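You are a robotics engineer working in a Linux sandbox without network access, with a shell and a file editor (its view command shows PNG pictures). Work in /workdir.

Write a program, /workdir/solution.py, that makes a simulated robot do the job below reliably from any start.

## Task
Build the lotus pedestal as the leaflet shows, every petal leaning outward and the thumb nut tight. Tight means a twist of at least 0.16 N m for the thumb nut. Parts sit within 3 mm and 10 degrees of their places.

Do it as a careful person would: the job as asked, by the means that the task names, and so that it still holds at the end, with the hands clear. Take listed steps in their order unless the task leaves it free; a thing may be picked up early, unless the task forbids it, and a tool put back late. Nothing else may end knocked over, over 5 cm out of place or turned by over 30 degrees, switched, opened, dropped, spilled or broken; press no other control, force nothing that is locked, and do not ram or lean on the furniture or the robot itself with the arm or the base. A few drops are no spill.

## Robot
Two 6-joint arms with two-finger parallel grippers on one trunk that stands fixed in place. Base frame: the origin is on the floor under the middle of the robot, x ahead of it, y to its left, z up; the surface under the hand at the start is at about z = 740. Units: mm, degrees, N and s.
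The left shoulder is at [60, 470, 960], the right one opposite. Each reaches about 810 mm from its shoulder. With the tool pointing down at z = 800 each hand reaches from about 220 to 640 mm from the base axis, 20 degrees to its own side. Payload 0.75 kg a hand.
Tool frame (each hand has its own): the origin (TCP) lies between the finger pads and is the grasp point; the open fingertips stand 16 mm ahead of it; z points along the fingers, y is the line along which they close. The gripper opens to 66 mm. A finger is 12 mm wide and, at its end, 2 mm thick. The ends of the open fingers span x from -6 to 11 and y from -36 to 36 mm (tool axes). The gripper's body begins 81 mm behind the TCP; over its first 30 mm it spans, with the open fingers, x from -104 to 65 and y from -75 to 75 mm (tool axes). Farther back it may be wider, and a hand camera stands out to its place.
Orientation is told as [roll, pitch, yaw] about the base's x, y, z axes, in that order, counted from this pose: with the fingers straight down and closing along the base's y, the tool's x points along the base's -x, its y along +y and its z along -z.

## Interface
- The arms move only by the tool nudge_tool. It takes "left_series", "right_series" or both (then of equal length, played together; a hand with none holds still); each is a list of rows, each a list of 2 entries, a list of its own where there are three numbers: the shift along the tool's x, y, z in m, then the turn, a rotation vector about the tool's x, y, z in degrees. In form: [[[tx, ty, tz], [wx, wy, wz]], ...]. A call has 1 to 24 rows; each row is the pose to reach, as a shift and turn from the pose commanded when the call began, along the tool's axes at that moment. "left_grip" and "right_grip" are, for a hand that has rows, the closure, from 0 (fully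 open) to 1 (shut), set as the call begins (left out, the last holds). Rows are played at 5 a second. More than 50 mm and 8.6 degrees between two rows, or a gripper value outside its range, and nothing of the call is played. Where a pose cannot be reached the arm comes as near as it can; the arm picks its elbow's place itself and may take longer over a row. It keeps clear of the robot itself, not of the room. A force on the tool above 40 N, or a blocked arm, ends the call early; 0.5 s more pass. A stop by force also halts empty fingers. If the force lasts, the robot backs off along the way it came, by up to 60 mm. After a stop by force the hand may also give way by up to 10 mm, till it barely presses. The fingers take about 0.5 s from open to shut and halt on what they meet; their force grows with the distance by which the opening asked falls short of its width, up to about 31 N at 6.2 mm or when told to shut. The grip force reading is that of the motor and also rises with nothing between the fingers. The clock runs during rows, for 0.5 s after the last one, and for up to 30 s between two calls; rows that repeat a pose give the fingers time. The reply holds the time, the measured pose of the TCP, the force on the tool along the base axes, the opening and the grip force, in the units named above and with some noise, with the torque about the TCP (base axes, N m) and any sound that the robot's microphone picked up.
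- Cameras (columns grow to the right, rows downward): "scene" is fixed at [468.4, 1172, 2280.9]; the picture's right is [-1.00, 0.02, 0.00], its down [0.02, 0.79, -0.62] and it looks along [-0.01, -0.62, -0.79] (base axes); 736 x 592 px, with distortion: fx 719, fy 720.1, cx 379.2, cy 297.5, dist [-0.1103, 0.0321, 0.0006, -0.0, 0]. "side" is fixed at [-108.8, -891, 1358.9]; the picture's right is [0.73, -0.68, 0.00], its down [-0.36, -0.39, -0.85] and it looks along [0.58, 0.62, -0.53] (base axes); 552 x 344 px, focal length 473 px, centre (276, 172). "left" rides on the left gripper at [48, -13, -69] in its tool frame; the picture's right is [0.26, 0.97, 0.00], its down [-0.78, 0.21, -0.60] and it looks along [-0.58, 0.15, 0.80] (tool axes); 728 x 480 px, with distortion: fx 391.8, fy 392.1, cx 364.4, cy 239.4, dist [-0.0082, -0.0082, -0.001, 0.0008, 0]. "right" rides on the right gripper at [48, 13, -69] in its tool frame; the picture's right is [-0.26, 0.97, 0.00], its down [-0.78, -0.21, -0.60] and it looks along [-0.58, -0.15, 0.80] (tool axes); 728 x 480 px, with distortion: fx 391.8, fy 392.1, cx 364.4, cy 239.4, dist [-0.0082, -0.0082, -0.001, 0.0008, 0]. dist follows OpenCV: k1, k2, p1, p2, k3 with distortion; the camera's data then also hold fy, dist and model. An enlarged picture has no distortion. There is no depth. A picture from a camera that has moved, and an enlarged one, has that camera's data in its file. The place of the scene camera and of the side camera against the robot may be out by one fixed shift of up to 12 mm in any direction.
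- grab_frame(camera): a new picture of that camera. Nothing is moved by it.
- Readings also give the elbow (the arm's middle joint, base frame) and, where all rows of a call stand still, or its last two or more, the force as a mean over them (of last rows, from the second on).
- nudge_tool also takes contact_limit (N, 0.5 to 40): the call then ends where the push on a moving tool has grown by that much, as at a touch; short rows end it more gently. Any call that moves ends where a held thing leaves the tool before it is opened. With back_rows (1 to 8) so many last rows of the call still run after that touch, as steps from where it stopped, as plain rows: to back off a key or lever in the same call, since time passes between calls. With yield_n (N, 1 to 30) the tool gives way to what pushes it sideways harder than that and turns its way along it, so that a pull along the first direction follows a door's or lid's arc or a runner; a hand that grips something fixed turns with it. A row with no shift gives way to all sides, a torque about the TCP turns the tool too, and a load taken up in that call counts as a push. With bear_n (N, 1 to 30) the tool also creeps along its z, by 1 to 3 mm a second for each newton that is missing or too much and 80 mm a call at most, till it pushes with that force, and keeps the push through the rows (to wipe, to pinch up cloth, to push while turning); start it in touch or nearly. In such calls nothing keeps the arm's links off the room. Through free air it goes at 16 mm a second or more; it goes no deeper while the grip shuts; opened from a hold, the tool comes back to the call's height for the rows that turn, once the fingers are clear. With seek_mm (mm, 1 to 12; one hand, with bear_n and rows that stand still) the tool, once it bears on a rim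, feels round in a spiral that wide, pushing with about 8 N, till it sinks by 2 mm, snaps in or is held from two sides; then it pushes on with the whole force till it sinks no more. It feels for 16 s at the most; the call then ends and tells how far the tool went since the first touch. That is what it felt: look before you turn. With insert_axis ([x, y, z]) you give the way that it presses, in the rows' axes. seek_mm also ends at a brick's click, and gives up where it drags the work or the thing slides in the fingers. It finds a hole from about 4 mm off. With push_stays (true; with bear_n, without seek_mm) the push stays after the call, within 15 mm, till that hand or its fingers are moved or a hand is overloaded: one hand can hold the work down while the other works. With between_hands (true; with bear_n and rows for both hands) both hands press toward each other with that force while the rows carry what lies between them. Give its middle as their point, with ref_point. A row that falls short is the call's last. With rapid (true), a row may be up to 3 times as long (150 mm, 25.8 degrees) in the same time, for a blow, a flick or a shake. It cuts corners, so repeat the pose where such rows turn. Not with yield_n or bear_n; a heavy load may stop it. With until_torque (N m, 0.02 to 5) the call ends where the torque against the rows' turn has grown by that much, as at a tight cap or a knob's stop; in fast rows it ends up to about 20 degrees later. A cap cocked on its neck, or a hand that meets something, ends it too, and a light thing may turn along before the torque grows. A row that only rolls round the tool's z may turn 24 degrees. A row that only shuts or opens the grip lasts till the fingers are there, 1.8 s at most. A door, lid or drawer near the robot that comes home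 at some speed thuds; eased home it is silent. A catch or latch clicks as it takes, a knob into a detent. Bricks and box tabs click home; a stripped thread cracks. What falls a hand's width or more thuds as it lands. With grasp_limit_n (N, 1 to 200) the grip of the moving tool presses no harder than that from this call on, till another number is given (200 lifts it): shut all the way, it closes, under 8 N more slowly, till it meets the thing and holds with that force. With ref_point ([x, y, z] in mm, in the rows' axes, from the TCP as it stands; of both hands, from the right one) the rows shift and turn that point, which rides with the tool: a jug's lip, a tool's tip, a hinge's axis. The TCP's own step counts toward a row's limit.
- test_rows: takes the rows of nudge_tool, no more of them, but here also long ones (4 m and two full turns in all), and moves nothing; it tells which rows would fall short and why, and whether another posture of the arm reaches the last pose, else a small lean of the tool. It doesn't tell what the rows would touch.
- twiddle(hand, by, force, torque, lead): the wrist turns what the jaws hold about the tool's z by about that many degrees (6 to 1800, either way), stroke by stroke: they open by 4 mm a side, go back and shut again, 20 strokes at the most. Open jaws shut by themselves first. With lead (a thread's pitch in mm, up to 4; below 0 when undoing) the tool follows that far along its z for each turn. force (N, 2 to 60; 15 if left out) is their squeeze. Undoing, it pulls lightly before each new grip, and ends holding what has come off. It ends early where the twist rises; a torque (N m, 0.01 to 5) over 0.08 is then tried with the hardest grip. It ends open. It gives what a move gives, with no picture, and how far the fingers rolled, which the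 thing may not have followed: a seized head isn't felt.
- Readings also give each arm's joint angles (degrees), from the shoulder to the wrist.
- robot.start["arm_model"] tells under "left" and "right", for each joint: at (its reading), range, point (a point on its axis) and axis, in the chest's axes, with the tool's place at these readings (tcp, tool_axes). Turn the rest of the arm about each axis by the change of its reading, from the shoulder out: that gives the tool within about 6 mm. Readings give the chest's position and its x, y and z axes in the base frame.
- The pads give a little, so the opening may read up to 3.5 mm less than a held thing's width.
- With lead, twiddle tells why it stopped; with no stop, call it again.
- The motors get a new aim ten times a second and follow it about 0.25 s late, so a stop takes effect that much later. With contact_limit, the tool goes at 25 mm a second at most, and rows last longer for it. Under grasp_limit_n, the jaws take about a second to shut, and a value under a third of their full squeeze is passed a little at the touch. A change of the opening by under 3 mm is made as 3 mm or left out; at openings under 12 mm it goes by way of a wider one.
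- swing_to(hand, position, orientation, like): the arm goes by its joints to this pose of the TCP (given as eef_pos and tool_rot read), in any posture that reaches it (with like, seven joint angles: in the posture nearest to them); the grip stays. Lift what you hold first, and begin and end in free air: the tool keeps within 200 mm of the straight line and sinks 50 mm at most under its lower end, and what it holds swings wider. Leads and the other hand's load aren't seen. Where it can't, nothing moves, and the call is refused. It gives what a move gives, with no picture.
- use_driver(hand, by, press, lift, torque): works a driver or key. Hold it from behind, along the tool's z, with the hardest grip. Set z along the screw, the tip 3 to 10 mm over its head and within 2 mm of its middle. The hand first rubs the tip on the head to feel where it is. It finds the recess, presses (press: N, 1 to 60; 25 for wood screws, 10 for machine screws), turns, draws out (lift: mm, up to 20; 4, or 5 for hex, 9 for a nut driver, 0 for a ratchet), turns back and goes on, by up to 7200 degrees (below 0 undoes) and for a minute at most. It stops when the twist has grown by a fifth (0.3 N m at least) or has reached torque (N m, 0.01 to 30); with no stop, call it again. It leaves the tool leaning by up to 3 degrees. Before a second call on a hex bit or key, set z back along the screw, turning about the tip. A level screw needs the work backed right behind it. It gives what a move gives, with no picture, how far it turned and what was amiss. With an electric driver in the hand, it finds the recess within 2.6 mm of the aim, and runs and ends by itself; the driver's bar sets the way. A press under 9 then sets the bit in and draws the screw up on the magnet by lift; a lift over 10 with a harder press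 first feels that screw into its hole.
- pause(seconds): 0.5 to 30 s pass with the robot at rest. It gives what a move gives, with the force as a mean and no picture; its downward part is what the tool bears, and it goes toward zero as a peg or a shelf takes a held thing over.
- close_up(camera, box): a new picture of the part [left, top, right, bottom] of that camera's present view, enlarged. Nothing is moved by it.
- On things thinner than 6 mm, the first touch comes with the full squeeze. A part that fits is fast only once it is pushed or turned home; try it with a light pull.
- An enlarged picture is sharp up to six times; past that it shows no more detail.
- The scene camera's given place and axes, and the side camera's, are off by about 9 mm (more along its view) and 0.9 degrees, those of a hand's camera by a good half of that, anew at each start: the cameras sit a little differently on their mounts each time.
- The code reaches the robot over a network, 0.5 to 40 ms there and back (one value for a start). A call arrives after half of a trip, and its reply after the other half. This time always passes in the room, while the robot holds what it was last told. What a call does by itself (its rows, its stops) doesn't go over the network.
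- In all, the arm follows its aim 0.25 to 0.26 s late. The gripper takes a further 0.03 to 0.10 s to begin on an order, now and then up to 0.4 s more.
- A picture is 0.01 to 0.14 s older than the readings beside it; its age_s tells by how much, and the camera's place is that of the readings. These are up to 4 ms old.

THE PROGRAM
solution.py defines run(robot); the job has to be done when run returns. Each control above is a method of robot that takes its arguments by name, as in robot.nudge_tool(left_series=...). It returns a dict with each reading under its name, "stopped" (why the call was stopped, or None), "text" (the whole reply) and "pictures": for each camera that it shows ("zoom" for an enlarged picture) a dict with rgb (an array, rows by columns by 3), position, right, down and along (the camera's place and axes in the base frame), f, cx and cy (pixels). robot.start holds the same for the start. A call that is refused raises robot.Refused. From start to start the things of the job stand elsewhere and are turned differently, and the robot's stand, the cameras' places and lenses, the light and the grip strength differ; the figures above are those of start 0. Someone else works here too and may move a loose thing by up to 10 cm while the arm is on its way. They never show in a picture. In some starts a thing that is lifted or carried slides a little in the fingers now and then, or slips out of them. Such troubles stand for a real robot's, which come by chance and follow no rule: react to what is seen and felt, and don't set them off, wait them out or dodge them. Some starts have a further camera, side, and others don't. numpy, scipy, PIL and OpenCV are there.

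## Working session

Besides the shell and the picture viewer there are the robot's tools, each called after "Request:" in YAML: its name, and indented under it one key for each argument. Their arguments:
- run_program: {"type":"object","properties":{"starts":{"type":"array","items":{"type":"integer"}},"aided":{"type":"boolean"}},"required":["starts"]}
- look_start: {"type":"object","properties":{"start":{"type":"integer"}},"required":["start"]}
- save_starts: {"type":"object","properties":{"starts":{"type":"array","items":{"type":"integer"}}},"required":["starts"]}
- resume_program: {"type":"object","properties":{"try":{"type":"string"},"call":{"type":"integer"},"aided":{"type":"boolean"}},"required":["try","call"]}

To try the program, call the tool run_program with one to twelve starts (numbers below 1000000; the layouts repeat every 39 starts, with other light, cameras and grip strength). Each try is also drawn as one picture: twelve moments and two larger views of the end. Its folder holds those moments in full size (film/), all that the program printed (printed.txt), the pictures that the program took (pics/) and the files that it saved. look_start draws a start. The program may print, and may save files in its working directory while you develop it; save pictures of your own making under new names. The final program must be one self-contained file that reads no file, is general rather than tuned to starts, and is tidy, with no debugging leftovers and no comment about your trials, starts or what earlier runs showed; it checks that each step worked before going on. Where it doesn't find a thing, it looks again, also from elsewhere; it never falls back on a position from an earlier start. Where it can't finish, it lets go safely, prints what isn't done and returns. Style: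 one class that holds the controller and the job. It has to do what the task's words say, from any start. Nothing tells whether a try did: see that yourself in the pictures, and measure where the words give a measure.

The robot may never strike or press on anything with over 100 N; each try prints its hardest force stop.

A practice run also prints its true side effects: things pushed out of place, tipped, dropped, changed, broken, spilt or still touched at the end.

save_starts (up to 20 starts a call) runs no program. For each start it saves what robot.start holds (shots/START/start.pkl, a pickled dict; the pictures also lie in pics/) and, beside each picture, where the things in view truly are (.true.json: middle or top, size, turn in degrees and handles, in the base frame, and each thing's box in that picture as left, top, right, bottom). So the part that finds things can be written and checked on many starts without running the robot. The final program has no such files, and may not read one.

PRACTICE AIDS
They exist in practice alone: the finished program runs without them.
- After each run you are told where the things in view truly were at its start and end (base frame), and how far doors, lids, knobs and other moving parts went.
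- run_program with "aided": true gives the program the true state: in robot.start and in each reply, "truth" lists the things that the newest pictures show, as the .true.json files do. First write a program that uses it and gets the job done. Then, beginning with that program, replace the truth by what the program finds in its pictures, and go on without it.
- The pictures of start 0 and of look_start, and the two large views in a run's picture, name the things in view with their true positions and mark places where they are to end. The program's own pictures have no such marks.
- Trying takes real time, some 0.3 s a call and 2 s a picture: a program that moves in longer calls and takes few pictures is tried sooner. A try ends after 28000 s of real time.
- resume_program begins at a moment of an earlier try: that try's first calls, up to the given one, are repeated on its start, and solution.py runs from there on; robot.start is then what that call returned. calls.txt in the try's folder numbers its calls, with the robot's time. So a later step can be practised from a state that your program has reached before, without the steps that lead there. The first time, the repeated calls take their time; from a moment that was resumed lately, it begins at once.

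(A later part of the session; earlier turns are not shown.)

```bash
cd /workdir; cat src/f_control.py src/g_calib.py
```

```text
# ---------------------------------------------------------------- the robot at work

class LotusBuilder:
    """Drives both arms, keeps track of what is on the table, and builds the pedestal."""

    def __init__(self, robot):
        self.robot = robot
        self.arms = {side: Record(name=name, side=side, offsets=np.zeros(6), mount=np.eye(4), way=np.zeros(6, int),
                                  learnt_lag=np.zeros((2, 6)), lens=robot.start["pictures"][name], load=None)
                     for name, side in (("left", 1), ("right", -1))}
        self.things = []
        self.fixtures = []
        self.base = self.table = self.table_size = None
        self.searches, self.twist = 0, 0.0
        self.take_in(robot.start)
        for arm in self.arms.values():
            self.lose_aim(arm)

    # ------------------------------------------------------------ readings

    def take_in(self, reply):
        """Keeps the readings; the tool's pose refines the coarser joint angles."""
        for arm in self.arms.values():
            joints = np.delete(np.array(reply[f"{arm.name}_joint angles"], float), 2)
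            pose = reading_pose(reply[f"{arm.name}_eef_pos"], reply[f"{arm.name}_tool_rot"])
            arm.read = least_squares(lambda q: np.r_[step_between(pose, tool_of(arm.side, q)), 2 * (q - joints)],
                                     joints, rounds=1)
            arm.width, arm.moment = reply[f"{arm.name}_width"], reply[f"{arm.name}_moment"][2]
            if arm.load and arm.width < 0.4 * arm.load.width:
                arm.load = None
        return reply

    def joints(self, arm):
        return arm.read + arm.offsets

    def tool(self, arm):
        return tool_of(arm.side, self.joints(arm))

    def other(self, arm):
        return self.arms[-arm.side]

    def reach(self, arm, pose):
        """The joints that truly put the tool at the pose, or None."""
        joints = joints_of(arm.side, pose)
        if joints is None or (joints - arm.offsets < LOWEST).any() or (joints - arm.offsets > HIGHEST).any():
            return None
        return joints

    # ------------------------------------------------------------ moving

    def lag(self, arm, read, way):
        return (usual_lag(arm.side, read) + arm.learnt_lag)[way, np.arange(6)]

    def lose_aim(self, arm):
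        """After a stop, the commanded joints can only be guessed."""
        arm.aim = arm.read + usual_lag(arm.side, arm.read).mean(0)
        arm.anchored = False

    def anchor(self, arm):
        """Makes the commanded joints known again, by a swing to where the arm is."""
        pose = tool_of(arm.side, arm.aim)
        r = (pose @ turn(Y * 180))[:3, :3]
        rotation = [bearing([r[2, 2], r[2, 1]]), -float(np.degrees(np.arcsin(r[2, 0]))), bearing(r[:2, 0])]
        try:
            self.take_in(self.robot.swing_to(hand=arm.name, position=pose[:3, 3].tolist(), orientation=rotation,
                                             like=np.insert(arm.aim, 2, 0).tolist()))
            arm.anchored = True
        except self.robot.Refused:
            pass

    def play(self, aims, width=None, **options):
        """Plays rows of commanded joints, given for each side; False if the robot stopped short."""
        count = max(len(rows) for rows in aims.values())
        for side in aims if width is not None else ():
            options[f"{self.arms[side].name}_grip"] = float(np.clip(1 - width / 66, 0, 1))
        for first in range(0, count, 22):
            chunks = {side: [rows[min(k, len(rows) - 1)] for k in range(first, min(first + 22, count))]
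                      for side, rows in aims.items()}
            for side, chunk in chunks.items():
                back = inverse(tool_of(side, self.arms[side].aim))
                steps = [back @ tool_of(side, joints) for joints in chunk]
                options[f"{self.arms[side].name}_series"] = [[(s[:3, 3] / 1000).tolist(), turn_of(s).tolist()]
                                                             for s in steps]
            reply = self.take_in(self.robot.nudge_tool(**options))
            if reply["stopped"] or "out of reach" in reply["text"]:
                for side in aims:
                    self.lose_aim(self.arms[side])
                return False
            for side, chunk in chunks.items():
                self.arms[side].aim = chunk[-1]
        return True

    def rows_for(self, arm, route, pace):
        """Commanded joints along a route of true joints, at up to pace mm a row, leading each joint's friction."""
        route = np.array([arm.read] + [joints - arm.offsets for joints in route])
        dense = subdivided(route, 3)
        poses = [tool_of(arm.side, joints) for joints in dense]
        steps = np.array([step_between(a, b) for a, b in zip(poses, poses[1:])])
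        effort = np.maximum(np.linalg.norm(steps[:, :3], axis=1), 5.7 * np.linalg.norm(steps[:, 3:], axis=1))
        effort = np.r_[0, np.cumsum(np.maximum(effort, 3 * np.abs(np.diff(dense, axis=0)).max(1)) + 1e-6)]
        shares = np.r_[0.4, np.ones(int(max(effort[-1] / pace + 0.3, 0))), 0.3] if effort[-1] > 3 else np.ones(1)
        marks = np.cumsum(shares) / shares.sum() * effort[-1]
        rows, before, aim = [], arm.read, arm.aim
        for joints in np.array([np.interp(marks, effort, column) for column in dense.T]).T:
            moving = np.abs(joints - before) > 0.02
            arm.way = np.where(moving, joints < before, arm.way)
            before = np.where(moving, joints, before)
            aim = np.where(moving, joints + self.lag(arm, joints, arm.way), aim)
            rows.append(aim)
        return self.within_limits(arm, rows)

    def within_limits(self, arm, rows):
        """The rows, with more between those that lie too far apart."""
        checked, waiting = [arm.aim], list(rows)
        while waiting:
            step = step_between(tool_of(arm.side, checked[-1]), tool_of(arm.side, waiting[0]))
            if norm(step[:3]) < 48.5 and norm(step[3:]) < 8.2:
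                checked.append(waiting.pop(0))
            else:
                waiting.insert(0, (checked[-1] + waiting[0]) / 2)
        return checked[1:]

    def follow(self, routes, pace=42.0, free=True, **options):
        """Moves arms along routes of true joints; in free air, it learns how far each joint trails."""
        before = {side: self.arms[side].read for side in routes}
        done = self.play({side: self.rows_for(self.arms[side], route, pace) for side, route in routes.items()},
                         **options)
        for side in routes if done and free else ():
            arm = self.arms[side]
            surprise = np.clip(arm.aim - arm.read - self.lag(arm, arm.read, arm.way), -0.6, 0.6)
            went = (arm.read - before[side]) * (1 - 2 * arm.way) > 0.25
            arm.learnt_lag[arm.way, np.arange(6)] += 0.4 * surprise * went
        return done

    def line(self, arm, start, end):
        """Joints along the straight line between two tool poses, or None if it leaves the arm's reach."""
        step = step_between(start, end)
        parts = np.linspace(0, 1, 2 + int(max(norm(step[:3]) / 12, norm(step[3:]) / 5)))[1:]
        route = [self.reach(arm, moved(start, step * part)) for part in parts]
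        if any(joints is None for joints in route) or (len(route) > 1 and np.abs(np.diff(route, axis=0)).max() > 40):
            return None
        return route

    def glide(self, arm, pose, pace=25.0, free=True, **options):
        """Moves the tool straight to the pose."""
        route = self.line(arm, self.tool(arm), pose)
        return route is not None and self.follow({arm.side: route}, pace, free, **options)

    def settle(self, arm, pose, point=(4, 0, 14), tolerance=0.9, tries=3):
        """Creeps until a point of the tool is where the pose puts it; tells how far off it stays."""
        goal = joints_of(arm.side, pose)
        for remaining in range(tries, -1, -1):
            here = carry(self.tool(arm), point)
            miss = norm((here - carry(pose, point)) * [1, 1, 0.6])
            if miss < tolerance or not remaining or goal is None:
                return miss
            error = goal - self.joints(arm)
            effect = [norm(carry(tool_of(arm.side, self.joints(arm) + step), point) - here) for step in np.diag(error)]
            moving = (np.array(effect) > tolerance / 2) | (np.abs(error) > 0.8)
            way = np.where(moving, error < 0, arm.way)
            turned_back = arm.read + error + 0.85 * self.lag(arm, arm.read, way) + 0.15 * (arm.aim - arm.read)
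            aim = np.where(way != arm.way, turned_back, arm.aim + 0.85 * error * moving)
            arm.way = way
            self.play({arm.side: self.within_limits(arm, [aim])})

    def grip(self, arm, width):
        """Opens or shuts the jaws to a width; tells the width that they reached."""
        self.play({arm.side: [arm.aim]}, width)
        return arm.width

    def strain(self, arm, joints):
        """A cost for postures near the joints' limits or with a twisted wrist."""
        read = joints - arm.offsets
        room = np.minimum(read - LOWEST, HIGHEST - read)
        return float((np.clip(1 - room / 22, 0, 1) ** 2).sum() + (read[3] / 150) ** 2 + (read[5] / 300) ** 2)

    def ranked(self, arm, options):
        """Those options whose tool pose is in reach, cheapest first, with the posture's strain counted in."""
        reached = [(option, self.reach(arm, option.pose)) for option in options]
        for option, joints in reached:
            option.cost += np.inf if joints is None else self.strain(arm, joints)
        return sorted((option for option, joints in reached if joints is not None), key=lambda option: option.cost)

    # ------------------------------------------------------------ keeping clear

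    def hand_bodies(self, side, pose, width):
        return [(PALM_SOLIDS[side], pose)] + [(FINGER_SOLIDS[sign], pose @ shift(Y * sign * width / 2))
                                              for sign in (1, -1)]

    def arm_bodies(self, arm, joints, width=None):
        """The palm, the two fingers, the forearm and, unless a width is given, what the hand holds."""
        pose = tool_of(arm.side, joints)
        elbow = elbow_of(arm.side, joints)
        bodies = self.hand_bodies(arm.side, pose, arm.width if width is None else width)
        bodies.append((FOREARM_SOLID, frame(elbow, pose[:3, 3] - HAND * pose[:3, 2] - elbow, Z)))
        if arm.load and width is None:
            bodies.append((arm.load.kind.solid, pose @ arm.load.hold))
        return bodies

    def obstacles(self, arm=None, spare=()):
        """All but the table that is in an arm's way, leaving out the spared things."""
        bodies = self.fixtures + [(thing.kind.solid, thing.pose) for thing in self.things if not is_one_of(thing, spare)]
        return bodies + (self.arm_bodies(self.other(arm), self.joints(self.other(arm))) if arm else [])

    def clearance(self, bodies, obstacles, enough=30.0, table=True):
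        gap = enough
        for body in bodies:
            if table:
                gap = min(gap, (body[0].dots @ body[1][2, :3]).min() + body[1][2, 3] - TABLE)
            for obstacle in obstacles:
                gap = gap_between(body, obstacle, gap) if gap > 0 else gap
        return gap

    def room_for(self, arm, poses, width, obstacles, enough=10.0):
        """The least gap around a hand at these poses. Its body needs more, and its fingertips may meet the table."""
        gap = enough
        for pose in poses:
            joints = self.reach(arm, pose)
            if joints is None:
                return -np.inf
            palm, *fingers, forearm = self.arm_bodies(arm, joints, width)
            if self.clearance(fingers, []) < -1.0:
                return -1.0
            gap = self.clearance(fingers, obstacles, gap, table=False)
            gap = self.clearance([palm, forearm], obstacles, gap + 6) - 6 if gap > 0 else gap
            if gap <= 0:
                break
        return gap

    def route_is_clear(self, arm, route, obstacles, ends, margin):
        """Whether a route keeps a margin, which may shrink toward the gaps at its two ends."""
        dense = subdivided(route, np.array([2.5, 2.5, 2.5, 5, 5, 8]))
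        places = np.array([carry(tool_of(arm.side, joints), [[0, 0, 0], [0, 75, -90]]) for joints in dense])
        gone = np.r_[0, np.cumsum(np.linalg.norm(np.diff(places, axis=0), axis=2).max(1))] * margin / 150
        margins = np.minimum(margin, np.minimum(ends[0] + gone, ends[1] + gone[-1] - gone) - 3)
        order = np.argsort((np.arange(len(dense)) * 0.618) % 1)
        return all(self.clearance(self.arm_bodies(arm, dense[k]), obstacles, max(margins[k], 0) + 1) >= margins[k]
                   for k in order)

    def route_to(self, arm, goal):
        """A clear route of joints to the goal: direct, or by way of higher poses. None if there is none."""
        start, obstacles = self.joints(arm), self.obstacles(arm)
        ends = [self.clearance(self.arm_bodies(arm, joints), obstacles) for joints in (start, goal)]
        if ends[1] < 3:
            return None

        def exits(joints):
            pose = tool_of(arm.side, joints)
            toward = unit((shoulder_of(arm.side) - pose[:3, 3]) * [1, 1, 0])
            ways = [-70 * pose[:3, 2], 60 * Z + 15 * toward, 140 * Z + 50 * toward, 230 * Z + 110 * toward,
                    110 * Z - 25 * toward, 70 * Z + 90 * arm.side * Y]
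            found = [self.reach(arm, shift(way) @ pose) for way in ways]
            return [[]] + [[via] for via in found if via is not None and np.abs(via - joints).max() < 100]

        middles = [[], [np.r_[(start + goal)[0] / 2, -10, 95, (start + goal)[3] / 2, 70, (start + goal)[5] / 2]],
                   [np.r_[start[0], -10, 95, start[3:]], np.r_[goal[0], -10, 95, goal[3:]]]]
        routes = [np.array([start, *out, *middle, *into, goal])
                  for out in exits(start) for middle in middles for into in exits(goal)]
        routes.sort(key=lambda route: np.abs(np.diff(route, axis=0) * [5, 5, 5, 3, 3, 3]).max(1).sum() + 5 * len(route))
        return next((route[1:] for margin in (22, 10) for route in routes
                     if self.route_is_clear(arm, route, obstacles, ends, margin)), None)

    def travel(self, arm, pose, **options):
        """Takes the tool to the pose by a clear route."""
        goal = self.reach(arm, pose)
        route = None if goal is None else self.route_to(arm, goal)
        done = route is not None and self.follow({arm.side: route}, 36.0 if arm.load else 45.0, **options)
        if done and not arm.anchored and self.clearance(self.arm_bodies(arm, goal), self.obstacles(arm), 50) >= 50:
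            self.anchor(arm)
        return done

    def bring(self, arm, pose, **options):
        """Travels to the pose; if need be, the other hand makes way first."""
        return self.travel(arm, pose, **options) or self.park(self.other(arm)) and self.travel(arm, pose, **options)

    def park(self, arm):
        return self.travel(arm, frame([400, 400 * arm.side, 1020], -Z, heading(180 - 12 * arm.side)))

    # ------------------------------------------------------------ looking

    def place_view(self, view):
        """Gives a view its camera's true pose."""
        arm = self.arms[view.side]
        view.pose = (tool_of(arm.side, view.read + arm.offsets) @ inverse(tool_of(arm.side, view.read))
                     @ view.reported @ arm.mount)

    def covers(self, arm, pose=None, own=True):
        """The shapes of a hand that hide things from a camera."""
        pose = self.tool(arm) if pose is None else pose
        fingers = [(FINGER_COVERS[sign], pose @ shift(Y * sign * arm.width / 2)) for sign in (1, -1)]
        return fingers if own else fingers + [(PALM_COVERS[arm.side], pose)]

    def camera(self, arm, pose=None):
        """The view that the hand's camera has from a tool pose, without a picture."""
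        pose = self.tool(arm) if pose is None else pose
        return Record(pose=pose @ camera_mount(arm.side) @ arm.mount, f=arm.lens["f"],
                      middle=np.array([arm.lens["cx"], arm.lens["cy"]]), size=np.array(arm.lens["rgb"].shape[1::-1]),
                      covers=self.covers(arm, pose) + self.covers(self.other(arm), own=False))

    def look(self, arm, points=None, margin=8.0):
        """A picture from the hand's camera; given points, enlarged to them and margin mm around."""
        camera, box = self.camera(arm), None
        if points is not None:
            pixels = np.clip(project(camera, points), 0, camera.size)
            rim = margin * camera.f / norm(np.mean(points, axis=0) - camera.pose[:3, 3])
            share = max(((np.ptp(pixels, axis=0) + 2 * rim) / camera.size).max(), 0.2)
            if share < 0.85:
                half = camera.size * share / 2
                middle = np.clip((pixels.min(0) + pixels.max(0)) / 2, half, camera.size - half)
                box = [int(edge) for edge in np.r_[middle - half, middle + half]]
        if box:
            view = make_view(self.robot.close_up(camera=arm.name, box=box)["pictures"]["zoom"])
        else:
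            view = make_view(self.robot.grab_frame(camera=arm.name)["pictures"][arm.name])
        view.side, view.read, view.covers = arm.side, arm.read, camera.covers
        self.place_view(view)
        return view

    def looking_pose(self, arm, target, azimuth, rise, distance, roll=0.0, row=130):
        """The tool pose whose camera sees the target in that picture row, from that direction.

        Without roll, the camera is on top of the hand and the picture is level.
        """
        sight = -heading(azimuth, rise)
        camera = frame(target - distance * sight, sight, heading(azimuth + 90)) @ turn(Z * roll)
        tip = np.degrees(np.arctan((row - arm.lens["cy"]) / arm.lens["f"]))
        return camera @ turn(X * tip) @ inverse(camera_mount(arm.side) @ arm.mount)

    def look_at(self, arm, points, wishes, spare=(), frame_points=None):
        """Goes to see points from the best of the wished (cost, azimuth, rise, distance) places; a view or None."""
        target = np.mean(points, axis=0)
        other = self.other(arm)
        screens = self.shapes(spare) + self.covers(other, own=False)
        screens += [(other.load.kind.shape, self.tool(other) @ other.load.hold)] if other.load else []
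        options = []
        for cost, azimuth, rise, distance in wishes:
            poses = [self.looking_pose(arm, target, azimuth, rise, distance, roll) for roll in range(-180, 180, 30)]
            blocked = hidden(self.camera(arm, poses[0]), points, screens).mean()
            options += [Record(cost=cost + 4 * blocked, pose=pose) for pose in poses]
        options = self.ranked(arm, options)
        for option in options:
            option.cost += np.abs(self.reach(arm, option.pose) - self.joints(arm)).max() / 200
        obstacles = self.obstacles(arm)
        clear = (option.pose for option in sorted(options, key=lambda option: option.cost)
                 if self.room_for(arm, [option.pose], 66, obstacles, 16) >= 16)
        if any(self.travel(arm, pose, width=None if arm.load else 66) for _, pose in zip(range(6), clear)):
            return self.look(arm, frame_points)
        return None

    def azimuth_of(self, arm, point):
        """The direction in which the arm's shoulder lies from a point."""
        return bearing(shoulder_of(arm.side) - point)

    # ------------------------------------------------------------ calibration

    def search_base(self, view, guess=None):
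        """The base in a view whose camera may be well off."""
        if guess is None:
            starts = [upright([x, y, TABLE], yaw) for x in (390, 470) for y in (-80, 0, 80) for yaw in range(0, 60, 10)]
        else:
            starts = [moved(guess, np.r_[0, 0, 0, tilt, yaw]) for yaw in (0, -5, 5)
                      for tilt in ((0, 0), (4, 0), (-4, 0), (0, 4), (0, -4))]
        slid = sorted((slide(view, BASE.shape, pose, 70, level=guess is None) for pose in starts), key=lambda s: -s[1])
        slack = [30, 30, 30, 5, 5, 6]
        fits = [fit(view, BASE.shape, pose, slack, tint=BASE.tint, reaches=(16, 12, 8, 4, 3)) for pose, _ in slid[:6]]
        return max(fits, key=lambda found: found.support * min(found.count, 150))

    def solve_calibration(self, sightings, guess):
        """Joint offsets and camera mounts that bring all sightings of the base to one upright pose."""
        doubt = np.array([1.5, 1, 1, 3.5, 3.5, 3.5, 4, 4, 4, 0.5, 0.5, 0.5] * 2)

        def misses(values):
            for arm, own in zip(self.arms.values(), values[3:].reshape(2, 12)):
                arm.offsets, arm.mount = own[:6], moved(np.eye(4), own[6:])
            base, rows = upright([*values[:2], TABLE], values[2]), []
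            for view, seen, weight in sightings:
                self.place_view(view)
                step = step_between(base, view.pose @ seen)
                step[5] = wrap(step[5], 60)
                rows.append(weight @ step)
            return np.array(rows)

        values = np.r_[guess[:2, 3], bearing(guess[:2, 0]), np.zeros(24)]
        trust = np.ones(len(sightings))
        for _ in range(3):
            values = least_squares(lambda v: np.r_[(misses(v) * trust[:, None]).ravel(), v[3:] / doubt], values, 1)
            sizes = np.linalg.norm(misses(values), axis=1)
            trust = 1 / np.sqrt(1 + (sizes / max(4, 2 * np.median(sizes))) ** 4)
        return upright([*values[:2], TABLE], values[2])

    def sight_base(self, arm, guess):
        """One sighting of the base for the calibration, or None."""
        view = self.look(arm)
        found = self.search_base(view, guess)
        if found.support < 0.6 and guess is not None:
            found = self.search_base(view)
        if found.support < 0.6 or found.count < 80:
            return None
        if guess is not None:
            found.pose = found.pose @ turn(Z * 60 * round(wrap(bearing(guess[:2, 0]) - bearing(found.pose[:2, 0])) / 60))
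        weight = np.linalg.inv(np.linalg.cholesky(found.spread + np.diag([0.4, 0.4, 0.4, 0.1, 0.1, 0.1]) ** 2))
        view.smooth = view.slopes = None
        return view, inverse(view.pose) @ found.pose, weight

    def tour_base(self):
        """Sights the base from many postures of both arms; tells whether it stood still meanwhile."""
        postures = [(0, 62, 370, 0), (-25, 72, 350, 65), (-20, 50, 350, 125), (20, 45, 430, 60), (30, 42, 340, -20),
                    (-15, 40, 420, -60), (20, 60, 350, -120), (0, 80, 370, -50)]
        sightings, guess = [], None
        for arm in self.arms.values():
            self.park(self.other(arm))
            for azimuth, rise, distance, roll in postures:
                target = np.array([420.0, 0, 810]) if guess is None else guess[:3, 3] + 75 * Z
                poses = (self.looking_pose(arm, target, self.azimuth_of(arm, target) + azimuth * arm.side, rise - less,
                                           distance + 2 * less, roll * arm.side, 150) for less in (0, 8, 16))
                sighting = any(self.travel(arm, pose) for pose in poses) and self.sight_base(arm, guess)
                if sighting:
                    sightings.append(sighting)
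                    guess = self.solve_calibration(sightings, sighting[0].pose @ sighting[1] if guess is None else guess)
                    self.things = [Record(kind=BASE, pose=guess, seat=np.eye(4))]
        if any(sum(view.side == side for view, _, _ in sightings) < 5 for side in self.arms):
            return False
        first, seen, _ = sightings[0]
        arm = self.arms[first.side]
        self.park(self.other(arm))
        last = self.travel(arm, tool_of(arm.side, first.read + arm.offsets)) and self.sight_base(arm, guess)
        change = step_between(first.pose @ seen, last[0].pose @ last[1]) if last else np.full(6, np.inf)
        return norm(change[:3]) < 6 and abs(wrap(change[5], 60)) < 2

    def calibrate(self):
        """Learns from views of the base where the hands and their cameras truly are."""
        for arm in self.arms.values():
            pose = self.tool(arm)
            self.glide(arm, shift(Z * max(1070 - pose[2, 3], 0)) @ pose)
            self.anchor(arm)
        self.fixtures = [(make_solid(block((520, 900), 900, (TABLE, 1010)), spacing=60), np.eye(4)),
                         (WALL_SOLID, shift([660, 0, TABLE]))]
        need(any(self.tour_base() for _ in range(4)), "the base isn't to be seen standing still")
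        self.base = self.things[0]
```

```bash
cd /workdir; cat src/h_find.py src/i_handle.py
```

```text
    # ------------------------------------------------------------ finding things
    # A thing's seat is its pose on the base once it is built in, and None until then.

    def shapes(self, spare=()):
        return [(thing.kind.shape, thing.pose) for thing in self.things if not is_one_of(thing, spare)]

    def all_of(self, *kinds):
        return [thing for thing in self.things if is_one_of(thing.kind, kinds)]

    def built(self, *kinds):
        return [thing for thing in (self.all_of(*kinds) if kinds else self.things) if thing.seat is not None]

    def missing(self, kinds):
        held = [arm.load.kind for arm in self.arms.values() if arm.load]
        return [kind for kind in kinds if len(self.all_of(kind)) + is_one_of(kind, held) < kind.count]

    def forget(self, thing):
        self.things = [other for other in self.things if other is not thing]

    def add(self, found, seat=None):
        if found:
            self.things.append(Record(kind=found.kind, pose=found.pose, seat=seat, failures=0))
        return found and self.things[-1]

    def possible(self, found):
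        """Whether a thing could lie so: on something, and not inside another."""
        body = found.kind.solid, found.pose
        known = [(thing.kind.solid, thing.pose) for thing in self.things] + self.fixtures[:1]
        return (-7 < self.clearance([body], known, 9) < 8
                and all(norm(middle_of(found) - middle_of(other)) > 12 for other in self.things))

    def views_of(self, point, views, most=3):
        """Those views that show a point, the ones that have it nearest to their free middle first."""
        leaflets = [(LEAFLET.shape, thing.pose) for thing in self.all_of(LEAFLET)]
        clear = [view for view in views if inside(view, project(view, point), 15)
                 and not hidden(view, point[None], view.covers + leaflets)[0]]
        return sorted(clear, key=lambda view: norm(project(view, point) - view.size * [0.5, 0.3]))[:most]

    def unexplained(self, view):
        """How densely a view shows unknown things on the table about each place, at a quarter of its size."""
        pixels = np.dstack(np.meshgrid(np.arange(0, view.size[0], 4), np.arange(0, view.size[1], 4)))
        colours, points = view.smooth[::4, ::4], on_level(view, pixels, TABLE)
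        local = carry(inverse(self.table), points)
        odd = (local[..., 0] > 4 - self.table_size[0]) & (np.abs(local[..., 1]) < self.table_size[1] / 2 - 12)
        odd &= (local[..., 0] < -4) & (not_green(colours) > 0.5) | (local[..., 0] < 40) & (redness(colours) > 0.9)
        odd &= np.linalg.norm(points - view.pose[:3, 3], axis=2) < 2.2 * (view.pose[2, 3] - TABLE)
        racks = self.all_of(*RACKS)
        odd[odd] = ~hidden(view, points[odd], view.covers + self.shapes(racks))
        pale = odd & (colours[..., 0] < 1.6 * colours[..., 1])
        odd[pale] = ~hidden(view, points[pale], [(rack.kind.shape, rack.pose) for rack in racks])
        scale = view.f / norm(on_level(view, view.middle, TABLE) - view.pose[:3, 3]) / 4
        return cv2.GaussianBlur(odd.astype(np.float32), (0, 0), max(7 * scale, 0.5)), scale

    def explain(self, views, kinds, least):
        """Seeks missing things of these kinds wherever a view is at least that dense with the unknown."""
        for view in views:
            tried = []
            while len(tried) < 14 and self.missing(kinds):
                density, scale = self.unexplained(view)
                for place in tried:
                    cv2.circle(density, place, int(22 * scale), 0, -1)
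                _, most, _, place = cv2.minMaxLoc(density)
                if most < least:
                    break
                tried.append(place)
                pixel = np.array(place) * 4.0
                colours = cv2.getRectSubPix(view.smooth, (int(60 * scale) + 1,) * 2, tuple(pixel))
                likely = [kind for kind in self.missing(kinds) if kind.tint(colours).mean() > 0.12]
                seeing = self.views_of(on_level(view, pixel, TABLE + 8), views)
                if likely and (is_one_of(view, seeing[:2]) or least < 0.5):
                    more = [other for other in seeing if other is not view][:2]
                    self.add(identify([view, *more], pixel, likely, self.shapes(), self.possible))

    def search_racks(self, views, standing):
        """Petals on a rack have nearly its colour, so they are sought by their edges alone."""
        for rack in self.all_of(*RACKS):
            for kind, slot in [(kind, slot) for kind in PETALS for slot in rack.kind.slots] if standing else ():
                pose = rack.pose @ slot @ turn(Y * 4)
                seeing = self.views_of(carry(pose, kind.solid.middle), views)
                taken = any(norm(thing.pose[:3, 3] - pose[:3, 3]) < 12 for thing in self.all_of(*PETALS))
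                if seeing and self.missing([kind]) and not taken:
                    found = fit_across(seeing, kind, pose, [2, 2, 1.5, 3, 3, 3], self.shapes())
                    self.add(found.support > 0.62 and found.share > 0.35 and found)
            seeing = [] if standing else self.views_of(middle_of(rack), views)
            for first, view in enumerate(seeing):
                while self.missing(LOOSE) and self.add(identify(
                        seeing[first:] + seeing[:first], project(view, middle_of(rack)), self.missing(LOOSE),
                        self.shapes(), self.possible, TABLE + rack.kind.height, reach=100)):
                    pass

    def discover(self, views):
        """Finds the things in the views that aren't known yet, the big ones first."""
        self.explain(views, [*RACKS, *LOOSE], 0.995)
        self.search_racks(views, standing=True)
        for least in (0.55, 0.28):
            self.explain(views, [*RACKS, *LOOSE], least)
        self.search_racks(views, standing=False)

    def review(self, views, point, radius):
        """Checks the loose things around a point against fresh views, and finds those that have moved."""
        doubtful = []
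        for thing in self.all_of(*RACKS, *LOOSE):
            seeing = self.views_of(middle_of(thing), views)
            if seeing and thing.seat is None and norm(middle_of(thing) - point) < radius + thing.kind.solid.radius:
                found = fit_across(seeing, thing.kind, thing.pose, slack_of(thing), self.shapes([thing]))
                if found.support > 0.72 and found.share > 0.3:
                    thing.pose = found.pose
                elif found.share > 0.45:
                    doubtful.append((thing, found, seeing[0]))
                    self.forget(thing)
        known = list(self.things)
        self.discover(views)
        for thing, found, view in doubtful:
            new = [other for other in self.all_of(thing.kind) if not is_one_of(other, known)
                   and norm(middle_of(other) - middle_of(thing)) < 25]
            colours = cv2.getRectSubPix(view.smooth, (21, 21), tuple(project(view, middle_of(thing))))
            if new:
                new[0].failures = thing.failures
            elif self.missing([thing.kind]) and (found.support > 0.55 or greenness(colours).mean() < 0.3
                                                 and not is_one_of(thing.kind, LOOSE)):
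                self.things.append(thing)

    def map_room(self, views):
        """Finds the table's top, the wall behind it and the leaflet."""
        (along, across), yaw = outline_of_table(views)
        self.table = upright(about_z(yaw) @ [along[1], across.mean(), TABLE], yaw)
        self.table_size = along[1] - along[0], across[1] - across[0]
        self.fixtures = [(WALL_SOLID, self.table), (PLATFORM_SOLID, np.eye(4))]
        guess = self.table @ shift(X * -200)
        guesses = [(LEAFLET, guess @ turn(Z * angle), ON_A_LEVEL) for angle in range(-9, 10, 3)]
        near = sorted(views, key=lambda view: -edge_points(view, LEAFLET.shape, guess).length)[:4]
        found = [best_match(near[k:] + near[:k], guesses, 70, self.shapes(), tried=2) for k in range(len(near))]
        self.add(max(found, key=lambda match: match.support if match else 0))

    def survey(self, arm, swerve=0.0):
        """Pictures that cover the arm's half of the table; swerve shifts them all a little."""
        self.park(self.other(arm))
        views = []
        for x, y, rise, roll in ((580, 130, 88, -30), (580, 580, 88, -30), (380, 570, 88, 170), (480, 480, 88, 150),
                                 (630, 380, 70, -150), (330, 330, 88, 150), (280, 180, 88, 150)):
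            target = np.array([x + swerve, (y - swerve) * arm.side, TABLE])
            poses = (self.looking_pose(arm, target, self.azimuth_of(arm, target), rise - less, 380 - abs(swerve),
                                       roll * arm.side, 150) for less in (0, 7, 14, 22, 30))
            if any(self.travel(arm, pose, width=None if arm.load else 66) for pose in poses):
                views.append(self.look(arm))
        return views

    def search_for(self, kind):
        """Looks the table over for a part that isn't where it was, from new places each time."""
        self.searches += 1
        for side in (kind.side, -kind.side):
            if len(self.all_of(kind)) == len(self.built(kind)):
                self.review(self.survey(self.arms[side], 45 * np.sin(2.4 * self.searches)), self.base.pose[:3, 3], 1000)
        need(len(self.all_of(kind)) > len(self.built(kind)), f"no {kind.name} is to be seen")

    # ------------------------------------------------------------ picking up and laying down

    def inspect(self, arm, thing):
        """Looks at a loose thing and its neighbours from near by; the thing as it is now."""
        middle, views = middle_of(thing), []
        toward = self.azimuth_of(arm, middle)
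        wishes = [((75 - rise) / 30 + abs(aside) / 100 + distance / 150, toward + aside, rise, distance)
                  for rise in (75, 62, 50, 40) for aside in (0, 40, -40, 90, -90, 180) for distance in (190, 240, 300)]
        points = carry(thing.pose, thing.kind.solid.dots[::6])
        views.append(need(self.look_at(arm, points, wishes, [thing]), f"can't get a look at the {thing.kind.name}"))
        self.review(views, middle, 70)
        if thing.failures or not (is_one_of(thing, self.things) and lies_level(thing)):
            first = unit(views[0].pose[:3, 3] - middle)
            wishes = [(abs(angle_between(first, heading(toward + aside, rise)) - 40) / 10 + distance / 150,
                       toward + aside, rise, distance) for rise in (85, 70, 55, 40) for aside in range(-180, 180, 30)
                      for distance in (190, 250)]
            views += filter(None, [self.look_at(arm, points, wishes, [thing])])
            thing = self.identify_afresh(thing, views)
        near = [other for other in self.all_of(thing.kind) if other.seat is None and norm(middle_of(other) - middle) < 40]
        return min(need(near, f"the {thing.kind.name} isn't where it was"), key=lambda t: norm(middle_of(t) - middle))

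    def identify_afresh(self, thing, views):
        """Weighs what is known of a thing against a new search for it in the views."""
        near = [other for other in self.all_of(thing.kind)
                if other.seat is None and norm(middle_of(other) - middle_of(thing)) < 30]
        if near:
            thing = min(near, key=lambda other: norm(middle_of(other) - middle_of(thing)))
            self.forget(thing)
        found = [identify(order, project(order[0], middle_of(thing)), [thing.kind], self.shapes(), self.possible)
                 for order in (views, views[::-1])[:len(views)]]
        kept = fit_across(views, thing.kind, thing.pose, [4, 4, 4, 7, 7, 7], self.shapes())
        best = max(filter(None, [kept, *found]), key=lambda match: match.support + 0.02 * lies_level(match))
        if best.support > 0.55 and self.missing([thing.kind]):
            thing.pose = best.pose
            self.things.append(thing)
        self.discover(views)
        return thing

    def clear_grasps(self, arm, thing, grasps, most=400):
        """Those grasps of a thing for which there is reach and room, about the cheapest first."""
        others, body = self.obstacles(arm, [thing]), [(thing.kind.solid, thing.pose)]
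        others = [other for other in others if gap_between(other, body[0], 420) < 420 or other[0] is WALL_SOLID]
        for grasp in grasps:
            grasp.pose, grasp.opening = thing.pose @ inverse(grasp.hold), min(grasp.width + 2 * grasp.spare, 66)
        for grasp in self.ranked(arm, grasps)[:most]:
            poses = [grasp.pose @ shift(-Z * back) for back in (0, 12, 26)]
            grasp.room = self.room_for(arm, poses, grasp.opening, others)
            if grasp.room > 0.5 and self.room_for(arm, [grasp.pose @ shift(-Z * STAND_OFF)], 66, others + body) > 3:
                grasp.cost += (1 - grasp.room / 10) ** 2 * 1.5
                yield grasp

    def take(self, arm, thing, grasp):
        """Looks once more from close by, grips the thing and lifts it clear."""
        kind, name = thing.kind, thing.kind.name
        need(self.bring(arm, grasp.pose @ shift(-Z * STAND_OFF), width=66), f"no way to the {name}")
        view = self.look(arm, corners_of(kind, thing.pose), 12)
        found = fit_across([view], kind, thing.pose, slack_of(thing), self.shapes([thing]))
        if found.share > 0.25:
            need(found.support > 0.5, f"the {name} isn't where it was")
            thing.pose = found.pose
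        pose = thing.pose @ inverse(grasp.hold)
        need(self.glide(arm, pose @ shift(-Z * 13), width=grasp.opening), f"can't reach the {name}")
        self.settle(arm, pose @ shift(-Z * 13), tolerance=1.3, tries=2)
        self.glide(arm, pose, 9, free=False)
        self.settle(arm, pose, tolerance=1.2, tries=1)
        if not -5.5 < self.grip(arm, 0) - grasp.width < 3 or arm.width < 0.4 * grasp.width:
            self.let_go(arm, grasp.opening)
            need(False, f"the grip on the {name} failed")
        self.forget(thing)
        arm.load = Record(kind=kind, hold=grasp.hold, width=arm.width, by_faces=grasp.by_faces)
        self.draw_back(arm, [Z * 16, Z * 50], [Z * 16, Z * 25 - pose[:3, 2] * 40], [-pose[:3, 2] * 50])
        need(arm.load, f"the {name} slipped")
        if not grasp.by_faces:
            self.measure_load(arm, [self.look(arm, corners_of(kind, self.tool(arm) @ arm.load.hold))], [3, 3, 3, 6, 6, 6])

    def draw_back(self, arm, *ways, width=None):
        """Moves the tool away by the first of the ways, each a list of shifts, that is in reach."""
        here = self.tool(arm)
        for way in ways:
            poses = [here] + [shift(step) @ here for step in way]
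            lines = [self.line(arm, a, b) for a, b in zip(poses, poses[1:])]
            if all(lines):
                return self.follow({arm.side: sum(lines, [])}, 18, False, width=width)
        return False

    def let_go(self, arm, opening, way=None):
        """Opens the jaws and draws the hand back, along the fingers unless told otherwise."""
        arm.load = None
        self.grip(arm, min(opening, 66))
        way = -self.tool(arm)[:3, 2] if way is None else way
        self.draw_back(arm, [way * 55], [way * 25, way * 35 + 30 * Z], [way * 25])

    def measure_load(self, arm, views, slack):
        """Learns from the views how the part sits in the jaws; tells how well they bear it out."""
        load = need(arm.load, "a part slipped from the jaws")
        expected, shapes = self.tool(arm) @ load.hold, self.shapes()
        found = fit_across(views, load.kind, expected, slack, shapes)
        if found.support < 0.55:
            pivot = self.tool(arm) @ shift(TIP)
            slips = [turn(axis * angle) for axis in (X, Y) for angle in (-28, -13, 13, 28)] + [shift(Z * 7), shift(Z * 14)]
            guesses = [(load.kind, pivot @ slip @ inverse(pivot) @ expected, [5, 5, 5, 9, 9, 9]) for slip in slips]
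            slipped = best_match(views, guesses, 8, shapes, lambda match: match.length > 0.6 * found.length, 10)
            found = slipped if slipped and slipped.support > max(found.support + 0.1, 0.6) else found
        if found.support > 0.5:
            load.hold = inverse(self.tool(arm)) @ found.pose
        return found.support

    def free_places(self, arm, radius):
        """Places on the table that are easy to reach, as (cost, point); open ones cost less."""
        places = np.array([[x, y * arm.side, TABLE + 6] for x in range(300, 660, 20) for y in range(150, 640, 20)])
        room = np.min([distances(*body, places) for body in self.obstacles()], axis=0) - radius
        edge = carry(inverse(self.table), places)[:, 0] + self.table_size[0] - radius
        span = np.linalg.norm((places - shoulder_of(arm.side))[:, :2], axis=1)
        costs = np.clip(1 - room / 50, 0, 9) ** 2 * 3 + np.clip(1 - edge / 70, 0, 9) ** 2 * 3 + ((span - 440) / 130) ** 2
        return [(costs[k], places[k]) for k in np.argsort(costs) if room[k] > 4 and edge[k] > 0]

    def lay_down(self, arm):
        """Puts what the hand holds on a free place, as near to its usual attitude as the hold allows."""
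        load = arm.load
        kind, obstacles = load.kind, self.obstacles(arm)
        usual = usual_attitudes(kind)[0]
        tool = usual @ inverse(load.hold)
        steepness = angle_between(tool[:3, 2], -Z)
        axis = unit(cross(tool[:3, 2], -Z) + 1e-6 * X)
        for extra, lean in enumerate([0] + [steepness - most for most in (50, 35, 15) if most < steepness]):
            attitude = rested(kind, turn(axis * lean) @ usual, TABLE + 1)
            attitude = shift(-carry(attitude, kind.solid.middle) * [1, 1, 0]) @ attitude
            options = [Record(cost=cost, part=upright(place * [1, 1, 0], yaw) @ attitude)
                       for cost, place in self.free_places(arm, kind.solid.radius)[:60:3] for yaw in range(0, 360, 20)]
            for option in options:
                option.pose = option.part @ inverse(load.hold)
            for option in self.ranked(arm, options)[:60]:
                for height in (0, 2, 5):
                    pose = shift(Z * height) @ option.pose
                    if (self.room_for(arm, [pose], min(load.width + 16, 66), obstacles) > 3
                            and self.travel(arm, shift(Z * 35) @ pose)):
                        need(arm.load, f"the {kind.name} slipped")
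                        self.glide(arm, pose, 12, free=False)
                        self.let_go(arm, load.width + 16)
                        return self.add(Record(kind=kind, pose=option.part))
        need(False, f"there is no place to lay the {kind.name} down")

    def strokes(self, arm, thing):
        """Straight strokes over the table that bring a thing nearer to an open place, the best first."""
        fixed = self.obstacles(spare=[other for other in self.all_of(*LOOSE) if other.seat is None])
        everything = self.obstacles(spare=[thing])
        outward, along = -self.table[:3, 0], self.table[:3, 1] * arm.side

        def gap_at(way, obstacles):
            return self.clearance([(thing.kind.solid, shift(way) @ thing.pose)], obstacles, 30, table=False)

        def awkwardness(first, second):
            end = middle_of(thing) + first + second
            depth = -carry(inverse(self.table), end)[0]
            span = norm((end - shoulder_of(arm.side))[:2])
            return (max(span - 600, 0) / 30 + max(105 - depth, 0) / 18 + max(depth + 70 - self.table_size[0], 0) / 10
                    + max(abs(carry(inverse(self.table), end)[1]) + 80 - self.table_size[1] / 2, 0) / 10
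                    + (30 - gap_at(first + second, everything)) / 10 + norm(first) / 150 + norm(second) / 150)

        ways = [(along * a + outward * drift, outward * b) for a in range(-200, 341, 20) for b in range(0, 141, 20)
                for drift in (0, 10, -10, 22, -22)[:5 if a else 1] if abs(a) + b > 30]
        least = min(gap_at(np.zeros(3), fixed), 0) - 4
        for first, second in sorted(ways, key=lambda way: awkwardness(*way))[:300]:
            path = subdivided(np.array([0 * first, first, first + second]), 15)
            if all(gap_at(way, fixed) >= least for way in path):
                yield first if norm(first) > 45 else first + second

    def drag(self, arm, thing):
        """Draws a thing that is hard to grip toward an open place, under the shut fingertips; False if it can't."""
        obstacles = self.obstacles(arm, [thing])
        for _, stroke in zip(range(12), self.strokes(arm, thing)):
            spot = pressing_point(thing, unit(stroke))
            toward = self.azimuth_of(arm, spot)
            options = [Record(cost=(tilt / 40) ** 2 + abs(aside) / 60 + bool(flip % 180),
                              pose=shift(spot) @ inverse(hub_hold((0, 0), toward + aside, tilt, flip)))
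                       for tilt in (0, 15, 25, 33, 40, 45, 50) for aside in (0, 20, -20, 40, -40)
                       for flip in (0, 180, 150, 210)]
            ahead = [body for body in obstacles if not any(body[0] is kind.solid for kind in LOOSE)]
            for option in self.ranked(arm, options):
                poses = [shift(way) @ option.pose for way in subdivided(np.array([0 * stroke, stroke]), 15)]
                pressed = [self.reach(arm, shift(-Z * 7) @ pose) for pose in poses]
                start = shift(Z * 12) @ option.pose @ shift(-Z * 25)
                if (all(joints is not None for joints in pressed) and self.room_for(arm, poses, 0, ahead) > 0.5
                        and self.room_for(arm, [option.pose, start], 0, obstacles) > 0.5
                        and self.bring(arm, start, width=0)):
                    self.glide(arm, shift(Z * 8) @ option.pose)
                    self.settle(arm, shift(Z * 8) @ option.pose, tolerance=1.8, tries=2)
                    self.follow({arm.side: pressed[:1]}, 8, False)
                    self.follow({arm.side: pressed}, 12, False)
                    self.draw_back(arm, [Z * 20, Z * 55], [Z * 20 - option.pose[:3, 2] * 30])
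                    thing.pose = shift(stroke) @ thing.pose
                    return True
        return False
```

```bash
cd /workdir; cat src/j_stack.py
```

```text
    # ------------------------------------------------------------ the base and its post

    def put_base(self, pose):
        for thing in self.built():
            thing.pose = pose @ thing.seat

    def assembly(self):
        """The base with all that is built onto it, as one kind of thing."""
        return Record(shape=joined([(thing.kind.shape, thing.seat) for thing in self.built()]), tint=None)

    def watch(self, arm, frame_points=None):
        """Takes a free hand to where it has the whole base in view, out of the other's way."""
        toward = self.azimuth_of(arm, self.base.pose[:3, 3])
        wishes = [(abs(aside) / 30 + abs(rise - 38) / 20, toward + aside * arm.side, rise, 370)
                  for aside in (10, -10, 30) for rise in (38, 50)]
        points = carry(self.base.pose, [[0, 0, 60], [0, 0, POST_TOP]])
        frame_points = self.base_frame() if frame_points is None else frame_points
        return need(self.look_at(arm, points, wishes, self.built(), frame_points), "can't get a look at the base")

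    def base_frame(self):
        return carry(self.base.pose, np.vstack([circle(95, 0, 8), circle(60, POST_TOP + 30, 8)]))

    def locate_base(self, arm, view=None):
        """Brings the base's pose up to date from where the arm watches it, and seeks it if it was moved."""
        whole, others = self.assembly(), self.shapes(self.built())
        holder = self.other(arm)
        others += [(holder.load.kind.shape, self.tool(holder) @ holder.load.hold)] if holder.load else []
        view = view or self.look(arm, self.base_frame())
        found = fit_across([view], whole, self.base.pose, [5, 5, 1.5, 0.4, 0.4, 4], others)
        if found.support < 0.62:
            guesses = [(whole, self.base.pose @ turn(Z * yaw), ON_A_LEVEL) for yaw in range(-180, 180, 6)]
            wide = self.look(arm)
            sought = best_match([wide], guesses if self.built(*PETALS) else guesses[25:35], 130, [], tried=8)
            found = sought if sought and sought.support > found.support + 0.05 else found
            need(found.support > 0.5, "the base isn't to be seen")
            self.put_base(upright([*found.pose[:2, 3], TABLE], bearing(found.pose[:2, 0])))
            self.review([wide], self.base.pose[:3, 3], 60)
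        self.put_base(upright([*found.pose[:2, 3], TABLE], bearing(found.pose[:2, 0])))
        return view

    def true_view(self, view, things, others=()):
        """Corrects a view's camera so that it sees built things where they are known to be."""
        whole = Record(shape=joined([(thing.kind.shape, thing.seat) for thing in things]), tint=None)
        middle = shift(carry(self.base.pose, whole.shape.points).mean(0) * [0, 0, 1] - Z * TABLE)
        whole.shape = joined([(whole.shape, inverse(middle))])
        pose = self.base.pose @ middle
        found = fit_across([view], whole, pose, [3, 3, 2.5, 0.5, 0.5, 1.5], [*self.shapes(things), *others])
        if found.support > 0.5:
            view.pose = pose @ inverse(found.pose) @ view.pose
        return found.support

    def threading(self, arm, kind, hold, width):
        """The best way to lower a part so held over the post, or None."""
        level, obstacles = LEVELS[kind.name], self.obstacles()
        seats = [upright(Z * level, yaw) for yaw in range(0, 360, 60 if kind.period == 60 else 12)]
        options = [Record(cost=0.0, seat=seat, pose=self.base.pose @ shift(Z * (POST_TOP + 14 - level)) @ seat @ inverse(hold))
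                   for seat in seats]
        best = None
        for option in self.ranked(arm, options)[:7]:
            seated = self.base.pose @ option.seat @ inverse(hold)
            for option.drop in (0, 6, 12, 20):
                poses = [shift(Z * (option.drop + rise)) @ seated for rise in (0, 15, 35)]
                room = self.room_for(arm, poses, min(width + 10, 66), obstacles)
                if room > 1.5:
                    option.cost += option.drop / 5 + (1 - room / 10) ** 2 + self.strain(arm, self.reach(arm, poses[0]))
                    best = option if best is None or option.cost < best.cost else best
                    break
        return best

    def plan_hub_grasp(self, arm, thing):
        """The grasp with which a round part is best put on the post; else any, to lay it down better."""
        by_style = {}
        for tilt in (0, 15, 25, 35, 45, 52):
            for flip in (0, 180):
                grasps = hub_grasps(thing.kind, tilt, flip)
                clear = [grasp for _, grasp in zip(range(4), self.clear_grasps(arm, thing, grasps))]
                if clear:
                    by_style[tilt, flip] = min(clear, key=lambda grasp: grasp.cost)
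        for (tilt, _), grasp in by_style.items():
            if thing.kind is NUT:
                grasp.cost += tilt
            else:
                way = self.threading(arm, thing.kind, grasp.hold, grasp.width)
                grasp.cost += way.cost + (tilt / 60) ** 2 if way else 20 + tilt / 20
        return min(by_style.values(), key=lambda grasp: grasp.cost, default=None)

    def aim_over_post(self, arm, way):
        """Holds the part just over the post, and measures it against the post with both cameras."""
        load, watcher = arm.load, self.other(arm)
        hover = shift(Z * (POST_TOP + 14 - way.seat[2, 3])) @ self.base.pose @ way.seat
        need(self.bring(arm, hover @ inverse(load.hold)), "no way to the post")
        need(arm.load, f"the {load.kind.name} slipped")
        part = self.tool(arm) @ load.hold
        top = np.vstack([corners_of(load.kind, part), carry(self.base.pose, circle(45, POST_TOP - 90, 6))])
        views = [self.watch(watcher, top), self.look(arm, top)]
        seen = [self.true_view(view, self.built(), [(load.kind.shape, part)]) for view in views]
        need(max(seen) > 0.5, "the post isn't where it was")
        need(self.measure_load(arm, views, [3, 3, 3, 4, 4, 4]) > 0.5, f"the {load.kind.name} isn't seen in the jaws")

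    def lower(self, arm, pose, pace, sway):
        """Lowers the tool to the pose, swaying where it is held up; tells how far above it stays."""
        self.glide(arm, shift(-Z * 1.5) @ pose, pace, free=False)
        for radius in sway:
            short = self.tool(arm)[2, 3] - pose[2, 3]
            if short < 2.0 or not arm.load:
                break
            press = shift(Z * max(short - 7, -3)) @ pose
            around = [moved(press, np.r_[heading(angle) * radius, 0, 0, 1.2 * radius * np.sin(np.radians(2 * angle + 40))])
                      for angle in range(0, 361, 45)] + [press]
            route = [joints for joints in (self.reach(arm, place) for place in around) if joints is not None]
            self.follow({arm.side: route or [self.joints(arm)]}, 2 * radius, False)
            if self.tool(arm)[2, 3] - pose[2, 3] < short - 2:
                self.glide(arm, shift(-Z * 2.5) @ pose, pace, free=False)
        return self.tool(arm)[2, 3] - pose[2, 3]

    def put_on_post(self, arm):
        """Lowers the held round part over the post, down to its seat."""
        load, watcher = arm.load, self.other(arm)
        kind, level = load.kind, LEVELS[load.kind.name]
        self.locate_base(watcher, self.watch(watcher))
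        way = self.threading(arm, kind, load.hold, load.width)
        if way is None:
            self.lay_down(arm)
            return self.arrange_base()
        self.aim_over_post(arm, way)
        seated = self.base.pose @ way.seat @ inverse(load.hold)
        over = shift(Z * (POST_TOP - 8 - level)) @ seated
        self.glide(arm, shift(Z * 12) @ over)
        self.settle(arm, shift(Z * 12) @ over, load.hold[:3, 3])
        short = self.lower(arm, shift(Z * max(168 - level, 0)) @ seated, 9, (1.5, 3))
        if short < 4 and level + way.drop < 168:
            short = self.lower(arm, shift(Z * way.drop) @ seated, 14, (1.5, 1.5, 2.5))
        if short > 5 and arm.load and self.tool(arm)[2, 3] - seated[2, 3] > 165 - level:
            self.glide(arm, shift(Z * 25) @ over, 14, free=False)
            need(False, f"the {kind.name} doesn't go over the post")
        self.let_go(arm, load.width + 12)
        self.confirm_seated(watcher, kind, way.seat)

    def confirm_seated(self, watcher, kind, seat):
        """Takes a part for built in, if the watching hand sees it on its seat."""
        view = self.look(watcher, self.base_frame())
        thing = self.add(Record(kind=kind, pose=self.base.pose @ seat), seat)
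        self.locate_base(watcher, view)
        self.true_view(view, self.built())
        fits = [fit(view, kind.shape, shift(Z * rise) @ thing.pose, [1, 1, 2, 1, 1, 3], self.shapes([thing]), None, (8, 4))
                for rise in np.arange(0, POST_TOP - seat[2, 3], 4)]
        found = max(fits, key=lambda match: match.support + 0.1 * (match is fits[0]))
        if found.support < 0.45 or found.pose[2, 3] - thing.pose[2, 3] > 2.5:
            self.forget(thing)
            need(False, f"the {kind.name} isn't on its seat")

    def handle(self):
        """The width and height at which the base is gripped: by its post, until the seed pod hides that."""
        top = self.built(NUT) or self.built(POD)
        return (top[0].kind.grip[0], top[0].seat[2, 3] + top[0].kind.grip[1]) if top else (16, 171)

    def shift_base(self, arm, target):
        """Lifts the base a little, or slides it, to the target; False if the arm can't."""
        obstacles, handle = self.obstacles(arm, self.built()), self.handle()
        lift = 0 if self.built(POD) else 8 if self.base_can_slide(target, obstacles) else 42
        change, opening = step_between(self.base.pose, target), min(handle[0] + 18, 66)
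        options = [Record(cost=(tilt / 25) ** 2, hold=hub_hold(handle, azimuth, tilt, flip))
                   for azimuth in range(30, 390, 60) for tilt in (0, 12, 25, 40) for flip in (0, 180)[:2 if tilt else 1]]
        for option in options:
            option.pose = self.base.pose @ inverse(option.hold)
            end = self.reach(arm, target @ inverse(option.hold))
            option.cost += np.inf if end is None else self.strain(arm, end)
        stack = [(thing.kind.solid, thing.pose) for thing in self.built()]
        for option in self.ranked(arm, options):
            poses = [shift(Z * lift) @ moved(self.base.pose, change * part) @ inverse(option.hold)
                     for part in np.linspace(0, 1, 3 + int(max(norm(change[:3]) / 15, abs(change[5]) / 8)))]
            route = [self.reach(arm, pose) for pose in poses]
            away = unit(Z * 0.3 - option.pose[:3, 2])
            if (option.cost == np.inf or self.room_for(arm, poses, handle[0] + 8, obstacles) < 4
                    or np.abs(np.diff(route, axis=0)).max() > 35
                    or self.room_for(arm, [shift(away * back) @ option.pose for back in (0, 20, 44)], opening, stack) < 1
                    or not self.travel(arm, shift(away * 44) @ option.pose, width=min(opening + 6, 66))):
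                continue
            self.grip_base(arm, option.hold, away)
            sag = np.array([0, -1.0, -0.55, 0, 0, 0]) * (lift > 0)
            self.follow({arm.side: [joints + sag for joints in route]}, 12, False)
            self.follow({arm.side: self.line(arm, self.tool(arm), target @ inverse(option.hold)) or route[-1:]}, 5, False)
            self.put_base(target)
            self.let_go(arm, opening + 2, away)
            return True
        return False

    def base_can_slide(self, target, obstacles):
        return all(self.clearance([(BASE.solid, shift(Z * 4) @ between(self.base.pose, target, part))], obstacles,
                                  5, table=False) >= 4 for part in np.linspace(0, 1, 9))

    def grip_base(self, arm, hold, away):
        """Looks from close by, and shuts the jaws on the base's handle."""
        width, height = self.handle()
        view = self.look(arm, carry(self.base.pose, np.vstack([circle(45, 110, 6), circle(5, POST_TOP, 6)])))
        camera, spot = view.pose, carry(self.base.pose, Z * height)
        need(self.true_view(view, self.built()) > 0.5, "the base isn't where it was")
        pose = shift(carry(camera @ inverse(view.pose), spot) - spot) @ self.base.pose @ inverse(hold)
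        self.glide(arm, pose, 16, width=min(width + 18, 66))
        self.settle(arm, pose, tolerance=1.3, tries=2)
        if not -5 < self.grip(arm, 0) - width < 3.5:
            self.let_go(arm, width + 24, away)
            need(False, "the grip on the base failed")

    def base_place(self):
        """The nearest free place for the base at which the right hand can stand upright over its post."""
        here = self.base.pose[:3, 3]
        places = np.array([here + [x, y, 8] for x in range(-160, 161, 8) for y in range(-240, 241, 8)])
        room = np.min([distances(*body, places) for body in self.obstacles(spare=self.built())], axis=0) - 87
        edge = carry(inverse(self.table), places)[:, 0] + self.table_size[0]
        right, left = (np.linalg.norm((places - shoulder_of(side))[:, :2], axis=1) for side in (-1, 1))
        way = np.linalg.norm((places - here)[:, :2], axis=1)
        spans = (515, 700) if len(self.built(*PETALS)) == 12 else (530, 630)
        faults = [(right - spans[0]) / 14, (left - spans[1]) / 45, (88 - edge) / 12, (28 - room) / 14]
        costs = (np.maximum(faults, 0) ** 2).sum(0) + way / 200 + (0.8 + 99 * (room < 5)) * (way > 0)
        return places[costs.argmin()] - 8 * Z

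    def arrange_base(self, yaw=0.0):
        """Brings the base to a handy place and turns it by yaw, with the right hand if that is free."""
        arm = self.arms[1 if self.arms[-1].load else -1]
        watcher = self.other(arm)
        self.locate_base(*([arm, self.watch(arm)] if watcher.load else [watcher, self.watch(watcher)]))
        place = self.base_place()
        for part in (1, 0.5):
            target = between(self.base.pose, upright(place, bearing(self.base.pose[:2, 0]) + yaw), part)
            if norm(step_between(self.base.pose, target)) < 1 or self.shift_base(arm, target):
                return self.locate_base(*([arm, self.watch(arm)] if watcher.load else [watcher]))
        need(False, "the base can't be moved")
```

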